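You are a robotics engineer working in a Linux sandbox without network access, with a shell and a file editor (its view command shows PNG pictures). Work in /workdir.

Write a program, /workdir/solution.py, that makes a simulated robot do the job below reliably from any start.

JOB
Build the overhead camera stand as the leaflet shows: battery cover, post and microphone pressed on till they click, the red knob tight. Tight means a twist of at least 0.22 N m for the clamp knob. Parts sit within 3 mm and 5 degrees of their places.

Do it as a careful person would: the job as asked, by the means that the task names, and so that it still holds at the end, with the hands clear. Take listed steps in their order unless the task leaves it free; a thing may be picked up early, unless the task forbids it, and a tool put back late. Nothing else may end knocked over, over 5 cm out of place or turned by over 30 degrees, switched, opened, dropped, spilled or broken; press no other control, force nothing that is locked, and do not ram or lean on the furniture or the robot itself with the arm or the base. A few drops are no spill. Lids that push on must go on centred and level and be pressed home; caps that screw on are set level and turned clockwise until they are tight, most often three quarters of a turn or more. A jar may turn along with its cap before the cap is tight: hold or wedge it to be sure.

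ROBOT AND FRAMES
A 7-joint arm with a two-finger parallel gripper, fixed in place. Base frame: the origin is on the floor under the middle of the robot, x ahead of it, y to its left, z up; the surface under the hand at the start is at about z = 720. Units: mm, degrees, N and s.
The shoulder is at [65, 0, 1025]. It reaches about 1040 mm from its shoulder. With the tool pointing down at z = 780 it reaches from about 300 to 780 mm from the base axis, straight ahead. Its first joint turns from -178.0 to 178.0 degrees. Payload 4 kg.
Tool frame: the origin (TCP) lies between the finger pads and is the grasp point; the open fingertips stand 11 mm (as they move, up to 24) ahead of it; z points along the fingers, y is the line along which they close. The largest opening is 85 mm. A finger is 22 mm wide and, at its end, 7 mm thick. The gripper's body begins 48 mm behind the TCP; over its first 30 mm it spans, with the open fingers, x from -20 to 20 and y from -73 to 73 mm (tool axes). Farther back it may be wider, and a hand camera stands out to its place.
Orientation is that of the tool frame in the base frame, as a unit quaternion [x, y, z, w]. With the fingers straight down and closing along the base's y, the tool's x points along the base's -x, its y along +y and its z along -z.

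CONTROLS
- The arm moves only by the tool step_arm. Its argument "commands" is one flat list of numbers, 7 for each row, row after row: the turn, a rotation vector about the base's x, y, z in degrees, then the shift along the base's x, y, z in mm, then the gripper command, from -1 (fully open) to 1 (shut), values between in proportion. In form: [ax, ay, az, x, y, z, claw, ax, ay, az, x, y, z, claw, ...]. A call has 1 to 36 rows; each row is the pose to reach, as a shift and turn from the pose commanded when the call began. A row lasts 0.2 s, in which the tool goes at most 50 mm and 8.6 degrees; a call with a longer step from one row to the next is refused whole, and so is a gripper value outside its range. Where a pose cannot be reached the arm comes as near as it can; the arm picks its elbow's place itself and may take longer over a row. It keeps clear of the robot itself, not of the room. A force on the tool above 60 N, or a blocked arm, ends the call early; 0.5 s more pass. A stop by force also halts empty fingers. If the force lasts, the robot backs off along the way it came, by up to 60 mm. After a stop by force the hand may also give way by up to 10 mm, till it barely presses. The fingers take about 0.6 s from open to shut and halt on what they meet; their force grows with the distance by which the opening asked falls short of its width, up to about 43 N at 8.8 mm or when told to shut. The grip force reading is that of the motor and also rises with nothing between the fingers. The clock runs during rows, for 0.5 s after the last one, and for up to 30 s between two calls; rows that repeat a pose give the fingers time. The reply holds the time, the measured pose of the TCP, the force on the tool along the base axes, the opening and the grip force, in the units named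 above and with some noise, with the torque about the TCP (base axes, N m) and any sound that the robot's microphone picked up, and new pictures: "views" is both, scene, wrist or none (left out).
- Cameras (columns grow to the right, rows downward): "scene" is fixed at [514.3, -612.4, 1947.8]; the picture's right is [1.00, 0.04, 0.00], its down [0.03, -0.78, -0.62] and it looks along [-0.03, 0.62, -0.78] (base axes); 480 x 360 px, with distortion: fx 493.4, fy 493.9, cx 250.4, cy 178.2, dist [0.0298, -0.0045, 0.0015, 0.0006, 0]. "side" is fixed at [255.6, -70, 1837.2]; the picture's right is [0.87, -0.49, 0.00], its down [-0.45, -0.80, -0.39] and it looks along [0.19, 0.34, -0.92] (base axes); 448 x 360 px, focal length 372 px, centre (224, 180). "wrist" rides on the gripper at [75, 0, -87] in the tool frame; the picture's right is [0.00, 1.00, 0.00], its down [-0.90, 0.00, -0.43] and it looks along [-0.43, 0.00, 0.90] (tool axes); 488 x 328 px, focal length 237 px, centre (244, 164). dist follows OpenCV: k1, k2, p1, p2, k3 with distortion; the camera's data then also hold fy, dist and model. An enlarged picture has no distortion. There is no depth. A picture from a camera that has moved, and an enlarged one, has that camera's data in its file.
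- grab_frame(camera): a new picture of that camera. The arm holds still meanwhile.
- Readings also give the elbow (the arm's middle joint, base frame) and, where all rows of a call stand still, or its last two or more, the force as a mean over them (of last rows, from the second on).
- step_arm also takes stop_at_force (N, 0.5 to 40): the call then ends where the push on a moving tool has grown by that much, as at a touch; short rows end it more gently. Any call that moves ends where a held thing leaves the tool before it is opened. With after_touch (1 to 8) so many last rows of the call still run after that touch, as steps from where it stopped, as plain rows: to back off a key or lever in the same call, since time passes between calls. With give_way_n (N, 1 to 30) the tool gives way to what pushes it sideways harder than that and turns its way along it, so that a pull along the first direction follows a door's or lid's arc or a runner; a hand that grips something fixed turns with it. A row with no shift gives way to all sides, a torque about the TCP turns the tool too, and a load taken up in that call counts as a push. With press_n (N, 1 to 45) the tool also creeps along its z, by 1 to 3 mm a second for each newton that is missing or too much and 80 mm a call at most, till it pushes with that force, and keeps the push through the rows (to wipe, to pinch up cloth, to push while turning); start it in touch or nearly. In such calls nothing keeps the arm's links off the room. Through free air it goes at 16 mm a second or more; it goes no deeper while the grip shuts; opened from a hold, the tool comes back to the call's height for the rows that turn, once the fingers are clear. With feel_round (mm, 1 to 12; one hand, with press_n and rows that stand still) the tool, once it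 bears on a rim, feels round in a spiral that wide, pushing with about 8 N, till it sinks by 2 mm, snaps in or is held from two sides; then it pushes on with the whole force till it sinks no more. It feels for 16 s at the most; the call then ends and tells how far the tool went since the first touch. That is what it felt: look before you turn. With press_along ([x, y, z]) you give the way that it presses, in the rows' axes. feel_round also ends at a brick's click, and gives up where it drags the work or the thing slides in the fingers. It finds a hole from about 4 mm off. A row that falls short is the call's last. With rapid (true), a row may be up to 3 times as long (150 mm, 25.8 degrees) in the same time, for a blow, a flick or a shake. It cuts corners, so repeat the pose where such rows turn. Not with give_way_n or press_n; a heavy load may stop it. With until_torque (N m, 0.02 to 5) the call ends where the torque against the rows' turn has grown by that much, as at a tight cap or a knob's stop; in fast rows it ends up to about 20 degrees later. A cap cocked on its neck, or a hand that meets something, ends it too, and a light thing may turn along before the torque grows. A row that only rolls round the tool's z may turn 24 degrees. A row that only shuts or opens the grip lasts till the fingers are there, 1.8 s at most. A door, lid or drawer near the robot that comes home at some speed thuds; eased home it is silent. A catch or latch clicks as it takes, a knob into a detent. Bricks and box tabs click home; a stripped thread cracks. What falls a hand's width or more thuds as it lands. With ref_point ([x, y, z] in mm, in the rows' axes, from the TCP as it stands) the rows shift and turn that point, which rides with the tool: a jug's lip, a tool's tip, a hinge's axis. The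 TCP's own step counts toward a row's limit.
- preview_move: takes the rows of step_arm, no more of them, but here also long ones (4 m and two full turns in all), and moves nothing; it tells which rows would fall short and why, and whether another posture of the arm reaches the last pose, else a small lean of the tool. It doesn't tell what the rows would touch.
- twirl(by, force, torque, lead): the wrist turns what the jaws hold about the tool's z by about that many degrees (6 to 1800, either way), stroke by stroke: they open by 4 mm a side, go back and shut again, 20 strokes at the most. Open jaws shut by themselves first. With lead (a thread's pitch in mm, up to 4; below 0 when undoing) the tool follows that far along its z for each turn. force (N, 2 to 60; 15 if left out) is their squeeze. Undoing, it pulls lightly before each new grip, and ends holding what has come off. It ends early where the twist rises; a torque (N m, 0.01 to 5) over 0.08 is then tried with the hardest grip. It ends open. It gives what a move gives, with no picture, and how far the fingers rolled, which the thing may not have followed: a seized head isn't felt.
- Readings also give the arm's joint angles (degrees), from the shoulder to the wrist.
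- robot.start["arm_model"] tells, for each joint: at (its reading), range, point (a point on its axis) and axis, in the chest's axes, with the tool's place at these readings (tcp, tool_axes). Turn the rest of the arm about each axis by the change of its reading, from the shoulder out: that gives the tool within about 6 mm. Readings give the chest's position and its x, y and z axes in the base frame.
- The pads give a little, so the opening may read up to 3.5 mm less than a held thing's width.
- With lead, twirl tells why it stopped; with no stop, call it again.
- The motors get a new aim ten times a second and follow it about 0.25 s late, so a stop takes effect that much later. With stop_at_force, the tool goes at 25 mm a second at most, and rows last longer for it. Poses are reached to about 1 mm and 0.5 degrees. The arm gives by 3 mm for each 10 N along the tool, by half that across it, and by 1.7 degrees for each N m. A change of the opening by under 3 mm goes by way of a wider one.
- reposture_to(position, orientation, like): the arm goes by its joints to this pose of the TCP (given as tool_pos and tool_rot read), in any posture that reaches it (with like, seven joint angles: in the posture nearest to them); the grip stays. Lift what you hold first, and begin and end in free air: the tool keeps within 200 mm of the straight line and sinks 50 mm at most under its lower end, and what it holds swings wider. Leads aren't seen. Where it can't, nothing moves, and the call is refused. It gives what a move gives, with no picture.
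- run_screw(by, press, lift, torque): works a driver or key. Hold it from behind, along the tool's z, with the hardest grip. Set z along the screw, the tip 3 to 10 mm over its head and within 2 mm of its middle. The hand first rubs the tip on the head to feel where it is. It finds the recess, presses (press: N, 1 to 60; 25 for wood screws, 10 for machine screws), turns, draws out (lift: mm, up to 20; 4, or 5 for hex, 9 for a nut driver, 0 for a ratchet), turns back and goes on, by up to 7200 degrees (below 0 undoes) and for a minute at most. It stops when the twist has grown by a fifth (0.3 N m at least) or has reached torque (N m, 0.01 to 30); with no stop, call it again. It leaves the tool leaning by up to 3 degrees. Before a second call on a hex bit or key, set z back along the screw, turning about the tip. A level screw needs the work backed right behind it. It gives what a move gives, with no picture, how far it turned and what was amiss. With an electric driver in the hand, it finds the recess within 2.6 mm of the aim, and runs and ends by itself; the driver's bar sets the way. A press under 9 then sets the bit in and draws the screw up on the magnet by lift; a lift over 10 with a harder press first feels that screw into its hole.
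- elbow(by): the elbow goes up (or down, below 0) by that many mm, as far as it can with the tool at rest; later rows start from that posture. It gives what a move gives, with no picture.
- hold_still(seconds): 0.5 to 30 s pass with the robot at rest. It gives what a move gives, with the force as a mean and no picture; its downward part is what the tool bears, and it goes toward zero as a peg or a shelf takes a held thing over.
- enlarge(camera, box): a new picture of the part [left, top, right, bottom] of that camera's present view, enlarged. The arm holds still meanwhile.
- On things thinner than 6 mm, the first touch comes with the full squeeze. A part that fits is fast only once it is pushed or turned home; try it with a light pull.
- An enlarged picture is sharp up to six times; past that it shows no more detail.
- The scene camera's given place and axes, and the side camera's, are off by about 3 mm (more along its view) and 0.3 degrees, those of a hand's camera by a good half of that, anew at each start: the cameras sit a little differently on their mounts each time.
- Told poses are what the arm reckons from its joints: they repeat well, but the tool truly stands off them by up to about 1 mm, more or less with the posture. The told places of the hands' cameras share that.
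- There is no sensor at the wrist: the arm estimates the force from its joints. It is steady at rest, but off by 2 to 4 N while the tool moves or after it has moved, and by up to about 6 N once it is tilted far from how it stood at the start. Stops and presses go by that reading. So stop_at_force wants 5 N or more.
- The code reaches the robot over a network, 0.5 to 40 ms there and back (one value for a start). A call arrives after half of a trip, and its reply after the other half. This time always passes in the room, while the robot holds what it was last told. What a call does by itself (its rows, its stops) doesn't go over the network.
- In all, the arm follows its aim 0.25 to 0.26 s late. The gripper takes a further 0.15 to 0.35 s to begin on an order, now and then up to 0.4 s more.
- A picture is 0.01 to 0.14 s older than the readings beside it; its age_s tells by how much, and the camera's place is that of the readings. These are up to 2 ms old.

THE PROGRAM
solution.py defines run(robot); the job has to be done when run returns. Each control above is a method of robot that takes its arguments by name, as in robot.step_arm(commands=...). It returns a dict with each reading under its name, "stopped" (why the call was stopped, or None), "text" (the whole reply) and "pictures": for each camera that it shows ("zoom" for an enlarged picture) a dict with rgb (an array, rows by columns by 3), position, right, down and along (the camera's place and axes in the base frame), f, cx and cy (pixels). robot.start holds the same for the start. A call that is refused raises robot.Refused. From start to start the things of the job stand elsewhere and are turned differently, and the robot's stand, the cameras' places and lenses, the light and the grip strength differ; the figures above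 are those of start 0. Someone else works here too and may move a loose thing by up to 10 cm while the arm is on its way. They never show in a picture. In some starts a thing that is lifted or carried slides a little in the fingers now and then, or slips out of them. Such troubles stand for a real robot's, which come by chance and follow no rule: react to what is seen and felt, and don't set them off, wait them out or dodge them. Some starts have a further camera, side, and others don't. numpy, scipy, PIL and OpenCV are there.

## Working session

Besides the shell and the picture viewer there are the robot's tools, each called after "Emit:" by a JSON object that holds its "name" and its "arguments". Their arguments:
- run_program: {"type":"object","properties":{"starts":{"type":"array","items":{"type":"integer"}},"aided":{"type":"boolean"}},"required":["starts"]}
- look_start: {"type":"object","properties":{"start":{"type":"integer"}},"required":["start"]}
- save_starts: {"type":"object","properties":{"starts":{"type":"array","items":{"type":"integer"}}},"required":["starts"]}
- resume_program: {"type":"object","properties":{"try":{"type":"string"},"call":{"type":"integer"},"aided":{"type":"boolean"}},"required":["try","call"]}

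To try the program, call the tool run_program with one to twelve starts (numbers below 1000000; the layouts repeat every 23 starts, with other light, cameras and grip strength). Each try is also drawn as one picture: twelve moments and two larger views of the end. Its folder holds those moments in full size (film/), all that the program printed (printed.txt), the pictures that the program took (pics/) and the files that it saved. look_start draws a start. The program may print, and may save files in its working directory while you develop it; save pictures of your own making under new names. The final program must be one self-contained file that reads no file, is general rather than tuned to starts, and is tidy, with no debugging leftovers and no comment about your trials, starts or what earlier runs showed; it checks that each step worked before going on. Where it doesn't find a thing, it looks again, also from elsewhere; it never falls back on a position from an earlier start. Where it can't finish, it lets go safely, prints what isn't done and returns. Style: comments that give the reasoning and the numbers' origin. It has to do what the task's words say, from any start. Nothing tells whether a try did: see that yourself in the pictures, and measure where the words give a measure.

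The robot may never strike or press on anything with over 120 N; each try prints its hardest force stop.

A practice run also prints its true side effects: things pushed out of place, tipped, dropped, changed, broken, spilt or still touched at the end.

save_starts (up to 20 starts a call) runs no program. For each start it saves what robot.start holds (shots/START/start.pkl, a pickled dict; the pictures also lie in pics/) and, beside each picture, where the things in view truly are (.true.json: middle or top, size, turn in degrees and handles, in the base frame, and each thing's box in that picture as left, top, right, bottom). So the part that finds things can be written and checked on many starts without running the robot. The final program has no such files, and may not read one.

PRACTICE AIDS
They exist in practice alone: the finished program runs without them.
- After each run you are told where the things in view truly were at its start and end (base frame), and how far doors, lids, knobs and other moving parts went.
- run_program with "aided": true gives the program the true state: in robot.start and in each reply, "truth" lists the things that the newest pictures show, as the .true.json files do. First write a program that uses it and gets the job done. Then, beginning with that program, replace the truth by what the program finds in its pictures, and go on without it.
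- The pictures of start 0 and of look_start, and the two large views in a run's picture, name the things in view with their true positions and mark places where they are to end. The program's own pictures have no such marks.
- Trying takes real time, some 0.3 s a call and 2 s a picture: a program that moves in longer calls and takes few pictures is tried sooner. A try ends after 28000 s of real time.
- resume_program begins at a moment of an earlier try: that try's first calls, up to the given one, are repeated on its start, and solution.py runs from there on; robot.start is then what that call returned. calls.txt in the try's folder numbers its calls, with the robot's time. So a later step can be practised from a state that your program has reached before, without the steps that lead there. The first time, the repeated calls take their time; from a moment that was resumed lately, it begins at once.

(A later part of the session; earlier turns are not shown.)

```bash
cd /workdir && ls -la . src dev && cat build.py && cat src/a_geom.py
```

```text
.:
total 160
drwxr-xr-x  9 agent agent  4096 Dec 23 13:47 .
drwxr-xr-x 22 root  root   4096 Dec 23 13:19 ..
-rw-r--r--  1 agent agent   321 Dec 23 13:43 build.py
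-rw-r--r--  1 agent agent  1200 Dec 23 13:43 data.py
drwxr-xr-x  2 agent agent  4096 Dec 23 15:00 dev
-rw-r--r--  1 agent agent  3522 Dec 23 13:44 dims.py
-rw-r--r--  1 agent agent 41242 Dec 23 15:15 lib.py
-rw-r--r--  1 agent agent   689 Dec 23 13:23 lst.py
-rw-r--r--  1 agent agent  1217 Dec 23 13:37 meas.py
-rw-r--r--  1 agent agent   786 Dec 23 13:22 mont.py
drwxr-xr-x  2 agent agent  4096 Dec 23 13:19 pics
-rw-r--r--  1 agent agent  2228 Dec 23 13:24 probe_lib.py
drwxr-xr-x 23 agent agent  4096 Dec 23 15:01 runs
drwxr-xr-x 15 agent agent  4096 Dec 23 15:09 shots
-rw-r--r--  1 agent agent 43919 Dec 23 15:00 solution.py
drwxr-xr-x  2 agent agent  4096 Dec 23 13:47 src
drwxr-xr-x  3 agent agent  4096 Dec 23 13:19 start0
-rw-r--r--  1 agent agent  2096 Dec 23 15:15 t.py
drwxr-xr-x  2 agent agent  4096 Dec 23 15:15 tmp

dev:
total 52
drwxr-xr-x 2 agent agent 4096 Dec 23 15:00 .
drwxr-xr-x 9 agent agent 4096 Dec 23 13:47 ..
-rw-r--r-- 1 agent agent 1073 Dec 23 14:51 arm2.py
-rw-r--r-- 1 agent agent 1572 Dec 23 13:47 common.py
-rwxr-xr-x 1 agent agent  226 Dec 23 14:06 lg.sh
-rwxr-xr-x 1 agent agent  240 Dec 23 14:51 lg2.sh
-rw-r--r-- 1 agent agent 4371 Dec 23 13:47 phys1.py
-rw-r--r-- 1 agent agent 3699 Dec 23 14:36 phys2.py
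-rw-r--r-- 1 agent agent 3265 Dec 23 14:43 phys3.py
-rw-r--r-- 1 agent agent  757 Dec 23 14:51 phys4.py
-rw-r--r-- 1 agent agent 1122 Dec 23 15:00 phys5.py
-rw-r--r-- 1 agent agent  742 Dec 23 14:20 zoom.py

src:
total 60
drwxr-xr-x 2 agent agent  4096 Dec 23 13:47 .
drwxr-xr-x 9 agent agent  4096 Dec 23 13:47 ..
-rw-r--r-- 1 agent agent  8849 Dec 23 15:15 a_geom.py
-rw-r--r-- 1 agent agent  6280 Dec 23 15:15 b_models.py
-rw-r--r-- 1 agent agent 13910 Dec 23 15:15 c_vision.py
-rw-r--r-- 1 agent agent  8485 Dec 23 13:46 d_bench.py
-rw-r--r-- 1 agent agent  3718 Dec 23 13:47 e_arm.py
import glob,sys
src=''.join(open(f).read() for f in sorted(glob.glob('/workdir/src/[a-z]_*.py')))
open('/workdir/lib.py','w').write(src)
if len(sys.argv)>1:
    extra=''.join(open(f).read() for f in sys.argv[1:] if f!='final')
    open('/workdir/solution.py','w').write(src.rstrip()+'\n'+('\n\n'+extra if extra else ''))
"""Builds the overhead camera stand, step by step as its leaflet shows.

Every part has a small 3D model. The models are searched for in pictures by
colour and outline and then fitted to the edges, which gives a part's full pose
to a few tenths of a millimetre: loose, in the hand, or in its place. The same
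models, with one of the hand, are used to choose grips and ways that touch
nothing else. A part that lies or is out of the upright hand's reach is first
stood on a free spot. Each part is lowered by touch, pressed or screwed where the
job says so, and looked at again before the next one is fetched.

Units: mm, degrees, N. A pose is a 4 x 4 matrix into the robot's base frame.
"""
import functools
import itertools

import cv2
import numpy as np
from scipy.spatial.transform import Rotation

UP = np.array([0.0, 0.0, 1.0])


# ---------------------------------------------------------------- geometry

def unit(v):
    return v / np.maximum(np.linalg.norm(v, axis=-1, keepdims=True), 1e-9)


def shift(x=0.0, y=0.0, z=0.0):
    pose = np.eye(4)
    pose[:3, 3] = x, y, z
    return pose


def turn(x=0.0, y=0.0, z=0.0):
    """The pose of a rotation vector."""
    pose = np.eye(4)
    pose[:3, :3] = cv2.Rodrigues(np.radians([float(x), float(y), float(z)]))[0]
    return pose


def inverse(pose):
    return np.linalg.inv(pose)


def carry(pose, points):
    return np.asarray(points, float) @ pose[:3, :3].T + pose[:3, 3]


def turn_between(a, b):
    """The rotation vector, in base axes, that takes pose a to pose b."""
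    return Rotation.from_matrix(b[:3, :3] @ a[:3, :3].T).as_rotvec(degrees=True)


def nudged(pose, pivot, rotation, translation=(0, 0, 0)):
    """The pose turned about a point and then shifted, both in base axes."""
    return shift(*(pivot + translation)) @ turn(*rotation) @ shift(*-pivot) @ pose


def heading(v):
    return np.degrees(np.arctan2(v[1], v[0]))


def angle(a, b):
    return np.degrees(np.arccos(np.clip(unit(a) @ unit(b), -1, 1)))


def wrapped(degrees, period=360.0):
    return (degrees + period / 2) % period - period / 2


def swing(a, b):
    """The shortest rotation vector that takes direction a to direction b."""
    return unit(np.cross(a, b)) * angle(a, b)


def spaced(corners, spacing):
    """Evenly spaced points on a closed polygon, with its direction at each."""
    sides = np.roll(corners, -1, 0) - corners
    lengths = np.linalg.norm(sides, axis=1)
    ends = np.cumsum(lengths)
    count = max(int(ends[-1] / spacing), 6)
    along = (np.arange(count) + 0.5) * ends[-1] / count
    side = np.searchsorted(ends, along)
    direction = sides[side] / lengths[side, None]
    return corners[side] + direction * (along - ends[side] + lengths[side])[:, None], direction


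class Solid:
    """A convex piece of a model. It is drawn from its corners; as an obstacle
    it counts as the box or upright cylinder round them."""

    def __init__(self, corners, colour, is_round):
        self.corners, self.colour, self.is_round = np.array(corners, float), colour, is_round
        low, high = self.corners.min(0), self.corners.max(0)
        self.middle, self.half = (low + high) / 2, (high - low) / 2


def box(xs, ys, zs, colour=None, rounding=0.0):
    """A box; a single number for xs or ys is a half width about zero."""
    spans = [(-s, s) if np.isscalar(s) else sorted(s) for s in (xs, ys, zs)]
    corners = np.array(list(itertools.product(*[(a + rounding, b - rounding) for a, b in spans])))
    if rounding:
        octant = unit(np.array(list(itertools.product((0.0, 1.0, 2.4), repeat=3)))[1:])
        outward = np.sign(corners - corners.mean(0))
        corners = (corners[:, None] + rounding * outward[:, None] * octant).reshape(-1, 3)
    return Solid(corners, colour, False)


def circle(radius, z, x=0.0, y=0.0):
    a = np.linspace(0, 2 * np.pi, 48, endpoint=False)
    return np.stack([x + radius * np.cos(a), y + radius * np.sin(a), z + 0 * a], 1)


def oblong(half_x, half_y, z, x=0.0, y=0.0):
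    return np.array([[x + i * half_x, y + j * half_y, z] for i, j in ((1, 1), (-1, 1), (-1, -1), (1, -1))])


def lathe(profile, colour=None, x=0.0, y=0.0):
    """A turned piece from its (radius, height) profile."""
    return Solid(np.vstack([circle(r, z, x, y) for r, z in profile]), colour, True)


def rod(radius, zs, colour=None, x=0.0, y=0.0):
    return lathe([(radius, z) for z in zs], colour, x, y)


class Model:
    """Solids, and the rims (holes, prints, creases) seen from above and below."""

    def __init__(self, solids, above=(), below=()):
        self.solids = solids
        self.rims = [(rim, 1) for rim in above] + [(rim, -1) for rim in below]
        self.corners = np.vstack([s.corners for s in solids])
        low, high = self.corners.min(0), self.corners.max(0)
        self.middle, self.size = (low + high) / 2, high - low
        self.radius = np.linalg.norm(self.corners - self.middle, axis=1).max()
        self.spacing = np.clip(self.radius / 30, 1.2, 3.0)  # of the edge points that a fit uses
        self.bulk = Bulk([(self, np.eye(4))])

    def edges(self, eye, spacing):
        """Points on the edges that an eye (in the model's frame) sees, the
        direction across each (outward on an outline), and whose it is: the
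        index of a solid, or after these of a rim."""
        found = []
        for index, solid in enumerate(self.solids):
            ahead = unit(solid.middle - eye)
            right = unit(np.array([ahead[1], -ahead[0] + 1e-6, 0.0]))
            seen = (solid.corners - eye) @ np.array([right, np.cross(ahead, right), ahead]).T
            flat = (1000 * seen[:, :2] / seen[:, 2:]).astype(np.float32)
            hull = cv2.convexHull(flat, returnPoints=False)[:, 0]
            found.append((*spaced(solid.corners[hull], spacing), index))
        for index, (rim, side) in enumerate(self.rims, len(self.solids)):
            if side * unit(eye - rim[0])[2] > 0.15:
                found.append((*spaced(rim, spacing), index))
        points = np.vstack([f[0] for f in found])
        across = unit(np.cross(np.vstack([f[1] for f in found]), points - eye))
        owner = np.concatenate([np.full(len(f[0]), f[2]) for f in found])
        # A convex piece cannot hide its own outline.
        hidden = self.bulk.hides(points, eye) & (np.arange(len(self.solids))[:, None] != owner)
        shown = ~hidden.any(0)
        return points[shown], across[shown], owner[shown]


class Bulk:
    """The room that some posed models take up, as boxes and cylinders."""

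    def __init__(self, posed):
        pieces = [(s, pose) for model, pose in posed for s in model.solids]
        self.axes = np.array([pose[:3, :3] for _, pose in pieces]).reshape(-1, 3, 3)
        self.middle = np.array([carry(pose, s.middle) for s, pose in pieces]).reshape(-1, 1, 3)
        self.half = np.array([s.half for s, _ in pieces]).reshape(-1, 1, 3)
        self.is_round = np.array([s.is_round for s, _ in pieces], bool)

    def distances(self, points, which=slice(None)):
        """From each piece to each point; below zero inside."""
        local = (points - self.middle[which]) @ self.axes[which]
        half, is_round = self.half[which], self.is_round[which]
        out = np.abs(local) - half
        out[is_round, :, 0] = np.hypot(local[is_round, :, 0], local[is_round, :, 1]) - half[is_round, :, 0]
        out[is_round, :, 1] = -1e3
        return np.linalg.norm(np.maximum(out, 0), axis=2) + np.minimum(out.max(2), 0)

    def gap(self, centres, radii, enough=30.0):
        """The least room between the pieces and some balls, up to `enough`."""
        middle = centres.mean(0, keepdims=True)
        spread = (np.linalg.norm(centres - middle, axis=1) + radii).max()
        near = self.distances(middle)[:, 0] < spread + enough
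        return (self.distances(centres, near) - radii).min(initial=enough)

    def hides(self, points, eye):
        """For each piece and point: does the piece stand between it and the eye?"""
        start = (points - self.middle) @ self.axes
        way = unit(eye - points) @ self.axes + 1e-9
        a, b = (-self.half - start) / way, (self.half - start) / way
        enter, leave = np.minimum(a, b).max(2), np.maximum(a, b).min(2)
        if self.is_round.any():
            s, w = start[self.is_round, :, :2], way[self.is_round, :, :2]
            ww, sw = (w * w).sum(2), (s * w).sum(2)
            chord = np.sqrt(np.maximum(sw ** 2 - ww * ((s * s).sum(2) - self.half[self.is_round, :, 0] ** 2), 0))
            enter[self.is_round] = np.maximum(enter[self.is_round], (-sw - chord) / ww)
            leave[self.is_round] = np.minimum(leave[self.is_round], (-sw + chord) / ww)
        # Merely grazing a piece, as an edge does where two pieces join, hides nothing.
        return np.minimum(leave, np.linalg.norm(eye - points, axis=1)) - np.maximum(enter, 0) > 0.4
```

```bash
cd /workdir && cat src/b_models.py && cat src/c_vision.py
```

```text
# ------------------------------------------------------------------ models
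# Sizes are measured from enlarged pictures of the parts. Each part's origin is
# under its middle (the boom's: under its square hole), with z up as it is built in.

BOARD = Model([box(390, 150, (-12, 0), "wood", 2), box((-207.6, -172.4), (52.4, 87.6), (0, 28), "wood"),
               rod(13.6, (0, 14), "wood", -350, 70),
               rod(12, (0, 8), "wood", 190, -70), rod(3.7, (8, 16), "wood", 190, -70)],
              above=[oblong(10.7, 10.7, 28, -190, 70)])

BASE = Model([box(130, 80, (0, 12), "dark", 3),
              box((-47, -13), (18, 52), (12, 40), "dark", 1),
              box((27, 93), (-67.5, -32.5), (12, 30), "dark"),
              rod(13.6, (12, 28), "dark", -95, -50)],
             above=[oblong(35.2, 35.2, 12.4, 88, 35), oblong(10.7, 10.7, 39.8, -30, 35),
                    oblong(33, 17.5, 30, 60, -50), circle(13.6, 30, 44.5, -50), circle(13.6, 30, 75.5, -50),
                    circle(13.6, 28, -95, -50), circle(10.8, 28, -95, -50)])

BATTERY = Model([lathe([(12, 0), (12.9, 1), (12.9, 36)], "green"),
                 lathe([(12.9, 36), (12.9, 47.7), (12, 48.7)], "copper"), rod(3.3, (48.7, 50))],
                above=[circle(12, 48.7)])
COVER = Model([box(36.5, 21.1, (0, 56), "blue", 0.6)],
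              above=[oblong(36.3, 20.9, 56)], below=[oblong(34, 18.5, 0)])
POST = Model([box(10, 10, (0, 26), None, 1), box(16, 16, (26, 34), None, 1), box(10, 10, (34, 147.5), None, 1),
              lathe([(4, 147.5), (4, 162), (3, 163)])],
             above=[oblong(8.6, 8.6, 147.5), oblong(15.4, 15.4, 34)], below=[oblong(9.4, 9.4, 0), oblong(15.4, 15.4, 26)])
SLEEVE = Model([box(15.5, 15.5, (0, 92), "orange", 0.8)],
               above=[oblong(10.8, 10.8, 92)], below=[oblong(10.8, 10.8, 0)])
BOOM = Model([box(17.5, 17.5, (0, 22), "dark", 0.8), box((17.5, 150), 25, (0, 10), "dark", 0.5),
              box((-84, -17.5), 14, (0, 10), "dark", 0.5), box((93, 150), (22, 25), (10, 16), "dark"),
              box((93, 150), (-25, -22), (10, 16), "dark"), lathe([(4, 10), (4, 36.5), (2.5, 38)], None, -68)],
             above=[oblong(11, 11, 22), circle(13.8, 10, 57), circle(16, 10, 118)],
             below=[oblong(11, 11, 0), circle(13.8, 0, 57), circle(16, 0, 118)])
WASHER = Model([rod(16, (0, 3))], above=[circle(4.5, 3)], below=[circle(4.5, 0)])
KNOB = Model([rod(11, (0, 12), "red"), lathe([(16.8, 12), (18.3, 13.5), (18.3, 24), (16.3, 26)], "red")],
             below=[circle(4.5, 0)])
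WEIGHT = Model([lathe([(19, 0), (20, 1), (20, 21), (19, 22)], "brass")],
               above=[circle(5.8, 22), circle(19, 22)], below=[circle(5.8, 0), circle(19, 0)])
LAMP = Model([lathe([(11.8, 0), (13, 1.2), (13, 12)], "white"), lathe([(19, 12), (19, 28), (16, 32)], "yellow")],
             above=[circle(5, 32), circle(16, 32)])
CAMERA = Model([lathe([(13.5, 0), (15, 1.5), (15, 16)], "dark"), box(29, 21, (16, 44), "white", 3),
                box(23, 16, (44, 44.3), "screen")])
MIC = Model([lathe([(8, 0), (9, 1), (9, 55)], "dark"), lathe([(9, 55), (9, 73), (7, 75)])],
            above=[circle(7, 75)])
FOAM = Model([lathe([(14, 0), (17, 3), (17, 28), (16, 33), (13, 37.5), (7, 40)], "purple")],
             below=[circle(10, 0)])
# An A3 sheet on a prop, leaning back by 27 degrees from its lower edge.
LEAFLET = Model([box(210, (0, 4), (0, 297), "busy")])
LEAFLET_LEAN = turn(x=-27)
BASE_ON_BOARD = shift(0, 55)
# Board, base and the base's white pad as they look from afar.
WORKPLACE = Model([box(390, 150, (-12, 0), "wood"), box(130, (-25, 135), (0, 12), "dark"),
                   box((53, 123), (55, 125), (12, 13), "white")])


def fingertips(opening):
    """How far the tips stand ahead of the TCP: 11 to 24 mm, as they swing on links 57 mm long."""
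    return min(np.sqrt(57.15 ** 2 - (opening / 2 - 5) ** 2) - 32.2, 24.0)


@functools.lru_cache(None)
def fingers(opening):
    """Palm and fingers in the tool frame."""
    tip, half = fingertips(opening), opening / 2
    # From the fingertip back: the pad's end, the pad, its two knuckles, the two links.
    pieces = ((11, half, half + 7.5, tip, tip - 7), (11, half, half + 14, tip - 7, tip - 38),
              (19.5, half + 2, half + 16, tip - 40, tip - 52), (14, half + 12, half + 33, tip - 40, tip - 62),
              (19.5, half / 2 + 8, half + 10, tip - 52, -50), (14, 30, half / 4 + 63, tip - 62, -95))
    return Model([box(20, 42, (-100, -48))] + [box(wide, (side * inner, side * outer), (near, far))
                                               for side in (-1, 1) for wide, inner, outer, near, far in pieces])


# Behind the palm: the wrist, its cable box, the hand camera and that camera's bracket.
WRIST = Model([rod(38, (-135, -100)), rod(46, (-355, -135)), box((-55, -32), 25, (-122, -83)),
               box((64, 98), 15, (-118, -84)), box((35, 75), 45, (-170, -118))])


class Part:
    """A kind of part.

    sides: how often it repeats in a full turn about z (0: round).
    rests: the turns from upright in which it can lie still on a flat surface.
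    reversible: it is the same upside down.
    """

    def __init__(self, name, model, colours, sides, rests, reversible=False):
        self.name, self.model, self.colours, self.sides = name, model, colours, sides
        self.rests = [np.eye(4)] + [turn(*r) for r in rests]
        self.reversible = reversible


LYING, ON_FLANK, ON_HEAD = (0, 90, 0), (90, 0, 0), (0, 180, 0)
PARTS = {p.name: p for p in (
    Part("first battery", BATTERY, ("green", "copper"), 0, [LYING]),
    Part("second battery", BATTERY, ("green", "copper"), 0, [LYING]),
    Part("cover", COVER, ("blue",), 2, [LYING, ON_FLANK, ON_HEAD]),
    Part("post", POST, ("busy",), 4, [(0, 93, 0)]),
    Part("sleeve", SLEEVE, ("orange",), 4, [LYING], True),
    Part("boom", BOOM, ("dark",), 1, [(0, 174.2, 0)]),
    Part("washer", WASHER, ("busy",), 0, [], True),
    Part("knob", KNOB, ("red",), 0, [(0, 61, 0), LYING, ON_HEAD]),
    Part("weight", WEIGHT, ("brass",), 0, [LYING], True),
    Part("lamp", LAMP, ("yellow",), 0, [(0, 60, 0), LYING, ON_HEAD]),
    Part("camera", CAMERA, ("busy",), 2, [(0, 49, 0), LYING, ON_FLANK, ON_HEAD]),
    Part("mic", MIC, ("busy",), 0, [LYING]),
    Part("foam", FOAM, ("purple",), 0, [LYING, ON_HEAD]))}


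# ------------------------------------------------------------------ vision

# Hue, saturation and brightness (1: the grey table) of each paint. The ranges are
# wide because faces seen at a slant mirror the wood, and flat tops the lamps.
COLOURS = {"wood": ((24, 42), (0.2, 0.55), (0.5, 9)), "green": ((65, 150), (0.2, 2), (0.15, 9)),
           "copper": ((22, 38), (0.55, 2), (0.3, 9)), "orange": ((12, 29), (0.52, 2), (0.2, 9)),
           "blue": ((205, 245), (0.25, 2), (0.1, 9)), "purple": ((255, 305), (0.18, 2), (0.15, 9)),
           "red": ((-15, 10), (0.3, 2), (0.2, 9)), "brass": ((37, 52), (0.5, 2), (0.3, 9)),
           "yellow": ((44, 60), (0.5, 2), (0.4, 9)), "dark": (None, (-1, 0.35), (-1, 0.65)),
           "white": (None, (-1, 0.22), (0.75, 9)), "screen": (None, (-1, 2), (-1, 0.8))}
DIRECTIONS = 8


def within(value, span, soft):
    return np.clip(0.5 + np.minimum(value - span[0], span[1] - value) / soft, 0, 1)


class View:
    """A picture, the pose of the camera that took it, and what may hide things in it."""

    def __init__(self, picture, pose, screens=()):
        self.rgb = cv2.GaussianBlur(picture["rgb"].astype(np.float32), (0, 0), 0.7)
        self.f = picture["f"]
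        # The camera's data count from a pixel's corner, OpenCV from its middle.
        self.centre = np.array([picture["cx"], picture["cy"]]) - 0.5
        self.limit = np.array(self.rgb.shape[1::-1]) - 1
        self.pose, self.screens = pose, list(screens)
        # Until the table has been found: most of the room is grey.
        self.grey = np.median(self.rgb.reshape(-1, 3), 0)
        self.maps = {}

    @property
    def eye(self):
        return self.pose[:3, 3]

    def pixels(self, points):
        seen = (points - self.eye) @ self.pose[:3, :3]
        return self.centre + self.f * seen[..., :2] / np.maximum(seen[..., 2:], 1.0)

    def grain(self, point):
        """Millimetres to a pixel at that point."""
        return max((point - self.eye) @ self.pose[:3, 2], 1.0) / self.f

    def sees(self, points, others=()):
        at = self.pixels(points)
        inside = ((at > 2) & (at < self.limit - 2)).all(1)
        if inside.any():
            inside[inside] = ~Bulk(self.screens + list(others)).hides(points[inside], self.eye).any(0)
        return inside

    def edges(self, model, pose, spacing, others=()):
        """The model's edges that this picture can show, in the base frame."""
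        points, across, owner = model.edges(carry(inverse(pose), self.eye), spacing)
        points, across = carry(pose, points), across @ pose[:3, :3].T
        shown = self.sees(points, others)
        return points[shown], across[shown], owner[shown]

    def sample(self, image, points):
        at = self.pixels(points).astype(np.float32)
        return cv2.remap(image, at[..., 0], at[..., 1], cv2.INTER_LINEAR, borderMode=cv2.BORDER_REPLICATE)

    def slopes(self):
        """For each of eight directions: how clear an edge runs across it, 0 to 1."""
        if "slopes" not in self.maps:
            level = np.log(cv2.GaussianBlur(self.rgb, (0, 0), 0.7) + 30)
            gx, gy = cv2.Sobel(level, -1, 1, 0, scale=1 / 8), cv2.Sobel(level, -1, 0, 1, scale=1 / 8)
            xx, xy, yy = (gx * gx).sum(2), (gx * gy).sum(2), (gy * gy).sum(2)
            # Most pixels show no edge, so the median is this camera's grain.
            power = (xx + yy) / (8 * np.median(xx + yy) + 1e-4)
            clear = power ** 2 / (power ** 2 + 1)
            a = np.arange(DIRECTIONS, dtype=np.float32) * np.pi / DIRECTIONS
            self.maps["slopes"] = [clear * ((c * c * xx + 2 * c * s * xy + s * s * yy) / (xx + yy + 1e-9)) ** 3
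                                   for c, s in zip(np.cos(a), np.sin(a))]
        return self.maps["slopes"]

    def near_edges(self, pixels):
        """The slopes, each spread over that many pixels to either side."""
        size = 2 * int(round(pixels)) + 1
        if size not in self.maps:
            self.maps[size] = np.array([cv2.blur(cv2.dilate(s, np.ones((size, size))), (size, size))
                                        for s in self.slopes()])
        return self.maps[size]

    def colour(self, name):
        """How well each pixel fits a paint. "busy" is where edges cross, as on
        print or bare metal and never on the plain table or along its rim."""
        if name == "busy" and name not in self.maps:
            spread = [cv2.blur(s, (21, 21)) for s in self.slopes()]
            crossing = np.max([np.minimum(spread[k], spread[k - DIRECTIONS // 2]) for k in range(DIRECTIONS)], 0)
            self.maps[name] = np.clip(crossing / 0.12, 0, 1)
        if name not in self.maps:
            hue, saturation, value = cv2.split(cv2.cvtColor(self.rgb / self.grey, cv2.COLOR_RGB2HSV))
            hues, saturations, values = COLOURS[name]
            fits = within(saturation, saturations, 0.1) * within(value, values, 0.15)
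            if hues:
                fits *= within(wrapped(hue - np.mean(hues)) + np.mean(hues), hues, 5)
            self.maps[name] = fits
        return self.maps[name]

    def paint(self, model, pose, points, across, owner, inset):
        """For the given edge points: (colour, points just inside, points just outside)."""
        bulk = Bulk([(model, pose)])
        inner, outer = points - inset * across, points + 1.5 * inset * across
        covered = bulk.hides(inner, self.eye) & (np.arange(len(model.solids))[:, None] != owner)
        bare = ~covered.any(0)
        free = ~bulk.hides(outer + 2 * model.radius * unit(outer - self.eye), self.eye).any(0)
        colours = np.array([s.colour or "" for s in model.solids] + [""] * len(model.rims))[owner]
        return [(c, inner[bare & (colours == c)], outer[free & (colours == c)]) for c in sorted(set(colours) - {""})]


def camera_pose(picture):
    pose = shift(*picture["position"])
    pose[:3, :3] = Rotation.from_matrix(np.array([picture[k] for k in ("right", "down", "along")]).T).as_matrix()
    return pose


def edge_candidates(view, points, across, reach):
    """The three clearest edges across each point: offsets (mm) and clearness (0 to 1)."""
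    grain = view.grain(points.mean(0))
    step = max(0.6 * grain, reach / 30)
    count = int(reach / step) + 4
    offsets = np.arange(-count, count + 1) * step
    along = np.cross(across, unit(points - view.eye))[:, None] * max(grain, 0.3)
    line = points[:, None] + offsets[:, None] * across[:, None]
    colour = sum(view.sample(view.rgb, line + k * along) for k in (-2, -1, 0, 1, 2)) / 5
    # The logarithm makes an edge as clear in shade as in light; 30 keeps grain in the dark down.
    colour = np.log(colour + 30)
    slope = np.linalg.norm(colour[:, 2:] - colour[:, :-2], axis=2)
    before, here, after = slope[:, :-2], slope[:, 1:-1], slope[:, 2:]
    peaks = np.where((here > before) & (here >= after), here, 0)
    place = offsets[2:-2] + step * 0.5 * (after - before) / np.maximum(2 * here - before - after, 1e-6)
    best = np.argsort(-peaks, 1)[:, :3]
    peaks = np.take_along_axis(peaks, best, 1)
    clearness = peaks ** 2 / (peaks ** 2 + 0.06 ** 2) * np.sqrt(peaks / (peaks[:, :1] + 1e-6))
    return np.where(peaks > 0, np.take_along_axis(place, best, 1), 0), clearness


def fit(model, pose, views, spread, reach, others=(), axes=np.eye(3), mount_spread=np.zeros(6)):
    """The pose that lays the model on the edges in the views.

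    spread: how far it may be off, as three turns and three shifts about the
    model's middle, along the given axes. reach: how far to look for edges at first.
    mount_spread: the same for the camera on its mount; the views are then corrected too.
    """
    pivot = carry(pose, model.middle)
    basis = np.kron(np.eye(2), axes) * np.asarray(spread, float)
    # The unknowns count in spreads: the model, the mount, and a shift of each picture.
    # That is the arm's own error of about 0.3 mm, which mustn't be taken for a tilt.
    state = np.zeros(12 + 3 * len(views))
    current, told = pose, [view.pose for view in views]
    random = np.random.default_rng(0)
    for window in (reach, max(reach / 2.5, 1.5), 1.2):
        rows, offsets, clearness, noise = [], [], [], []
        middle = carry(current, model.middle)
        for k, view in enumerate(views):
            points, across, _ = view.edges(model, current, model.spacing, others)
            if len(points) < 8:
                continue
            grain = view.grain(middle)
            found = edge_candidates(view, points, across, max(window, 2.5 * grain))
            row = np.zeros((len(points), len(state)))
            row[:, :6] = np.hstack([np.radians(np.cross(points - middle, across)), across]) @ basis
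            row[:, 6:12] = (np.hstack([np.radians(np.cross(points - view.eye, across)), across])
                            @ np.kron(np.eye(2), view.pose[:3, :3]) * -mount_spread)
            row[:, 12 + 3 * k:15 + 3 * k] = 0.3 * across * (len(views) > 1)
            rows.append(row), offsets.append(found[0]), clearness.append(found[1])
            noise.append(np.full(len(points), np.hypot(0.2, 0.35 * grain)))
        if not rows:
            break
        rows, offsets, clearness, noise = map(np.concatenate, (rows, offsets, clearness, noise))
        offsets = offsets + (rows @ state)[:, None]
        if window > 2:
            # Trying many poses first keeps a near but wrong edge from catching the fit.
            sizes = np.minimum(1, 0.3 * window / np.sqrt((rows[:, :6] ** 2).mean(0) + 1e-9))
            steps = random.normal(size=(400, 6)) * sizes * np.linspace(0, 1, 400)[:, None] ** 0.5
            tries = state + np.pad(steps, ((0, 0), (0, len(state) - 6)))
            miss = (offsets - (tries @ rows.T)[..., None]) / (window / 4)
            state = tries[(clearness / (1 + miss ** 2)).max(2).sum(1).argmax()]
        for width in np.geomspace(window / 3, window / 6, 6):
            miss = offsets - (rows @ state)[:, None]
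            trust = clearness * np.exp(-0.5 * miss ** 2 / (width ** 2 + noise[:, None] ** 2))
            pick = np.arange(len(trust)), trust.argmax(1)
            # Neighbouring points share their errors: six count as one measurement.
            weighted = rows.T * (trust[pick] / (6 * noise ** 2))
            state = np.linalg.solve(weighted @ rows + np.eye(len(state)), weighted @ offsets[pick])
        change, error = basis @ state[:6], mount_spread * state[6:12]
        current = nudged(pose, pivot, change[:3], change[3:])
        for view, before in zip(views, told):
            view.pose = before @ shift(*error[3:]) @ turn(*error[:3])
    return current


def match(model, pose, views, others=()):
    """How well the views bear the pose out, 0 to 1: the share of the model's
    edges that are there, less for paint that is missing inside or spills outside."""
    support, inside, outside = [], [], []
    for view in views:
        points, across, owner = view.edges(model, pose, model.spacing, others)
        if len(points) < 8:
            continue
        grain = view.grain(points.mean(0))
        slack = np.hypot(0.7, 0.6 * grain)
        offsets, clearness = edge_candidates(view, points, across, 2.5 * slack)
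        support.append((clearness * np.exp(-0.5 * (offsets / slack) ** 2)).max(1))
        for colour, inner, outer in view.paint(model, pose, points, across, owner, max(2.0, 2 * grain)):
            if len(inner):
                inside.append(view.sample(view.colour(colour), inner[None])[0])
            if len(outer) and COLOURS.get(colour, [None])[0]:
                outside.append(view.sample(view.colour(colour), outer[None])[0])

    def mean(values, default):
        return float(np.concatenate(values).mean()) if values else default

    return mean(support, 0.0) * (0.3 + 0.7 * mean(inside, 1.0)) * (1 - 0.7 * mean(outside, 0.0))


def scan(model, pose, offsets, views, tolerance):
    """Tries the pose shifted by each offset. Gives the best score and its pose."""
    total, weight = np.zeros(len(offsets)), 0.0
    spacing = max(model.radius / 12, 3.5)
    for view in views:
        points, across, owner = model.edges(carry(inverse(pose), view.eye), spacing)
        points, across = carry(pose, points), across @ pose[:3, :3].T
        shown = view.sees(points)
        if shown.mean() < 0.3:
            continue
        points, across, owner = points[shown], across[shown], owner[shown]
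        moves = (offsets @ view.pose[:3, :3]).T.astype(np.float32)

        def cells(some):
            x, y, z = ((some - view.eye) @ view.pose[:3, :3]).T.astype(np.float32)[:, :, None] + moves[:, None]
            scale = np.float32(view.f) / z
            column, row = (np.clip(v * scale + np.float32(c + 0.5), 0, end).astype(np.int32)
                           for v, c, end in zip((x, y), view.centre, view.limit))
            return row * np.int32(view.limit[0] + 1) + column

        normal = view.pixels(points + across) - view.pixels(points)
        direction = np.round(heading(normal.T) * DIRECTIONS / 180).astype(np.int32) % DIRECTIONS
        edges = view.near_edges(max(1.0, tolerance / view.grain(pose[:3, 3])))
        score = edges.take(cells(points) + direction[:, None] * np.int32(edges[0].size)).mean(0)
        paints = [p for p in view.paint(model, pose, points, across, owner, 2 * tolerance) if len(p[1]) > 3]
        for colour, inner, outer in paints:
            score += view.colour(colour).take(cells(inner)).mean(0) / len(paints)
            if len(outer) and colour != "white":
                score -= 0.5 * view.colour(colour).take(cells(outer)).mean(0) / len(paints)
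        total += shown.mean() * score
        weight += shown.mean()
    best = total.argmax()
    return total[best] / (weight + 0.1), shift(*offsets[best]) @ pose


def grid(xs, ys, step):
    x, y = np.meshgrid(np.arange(xs[0], xs[1] + 1e-6, step), np.arange(ys[0], ys[1] + 1e-6, step))
    return np.stack([x, y, 0 * x], -1)
```

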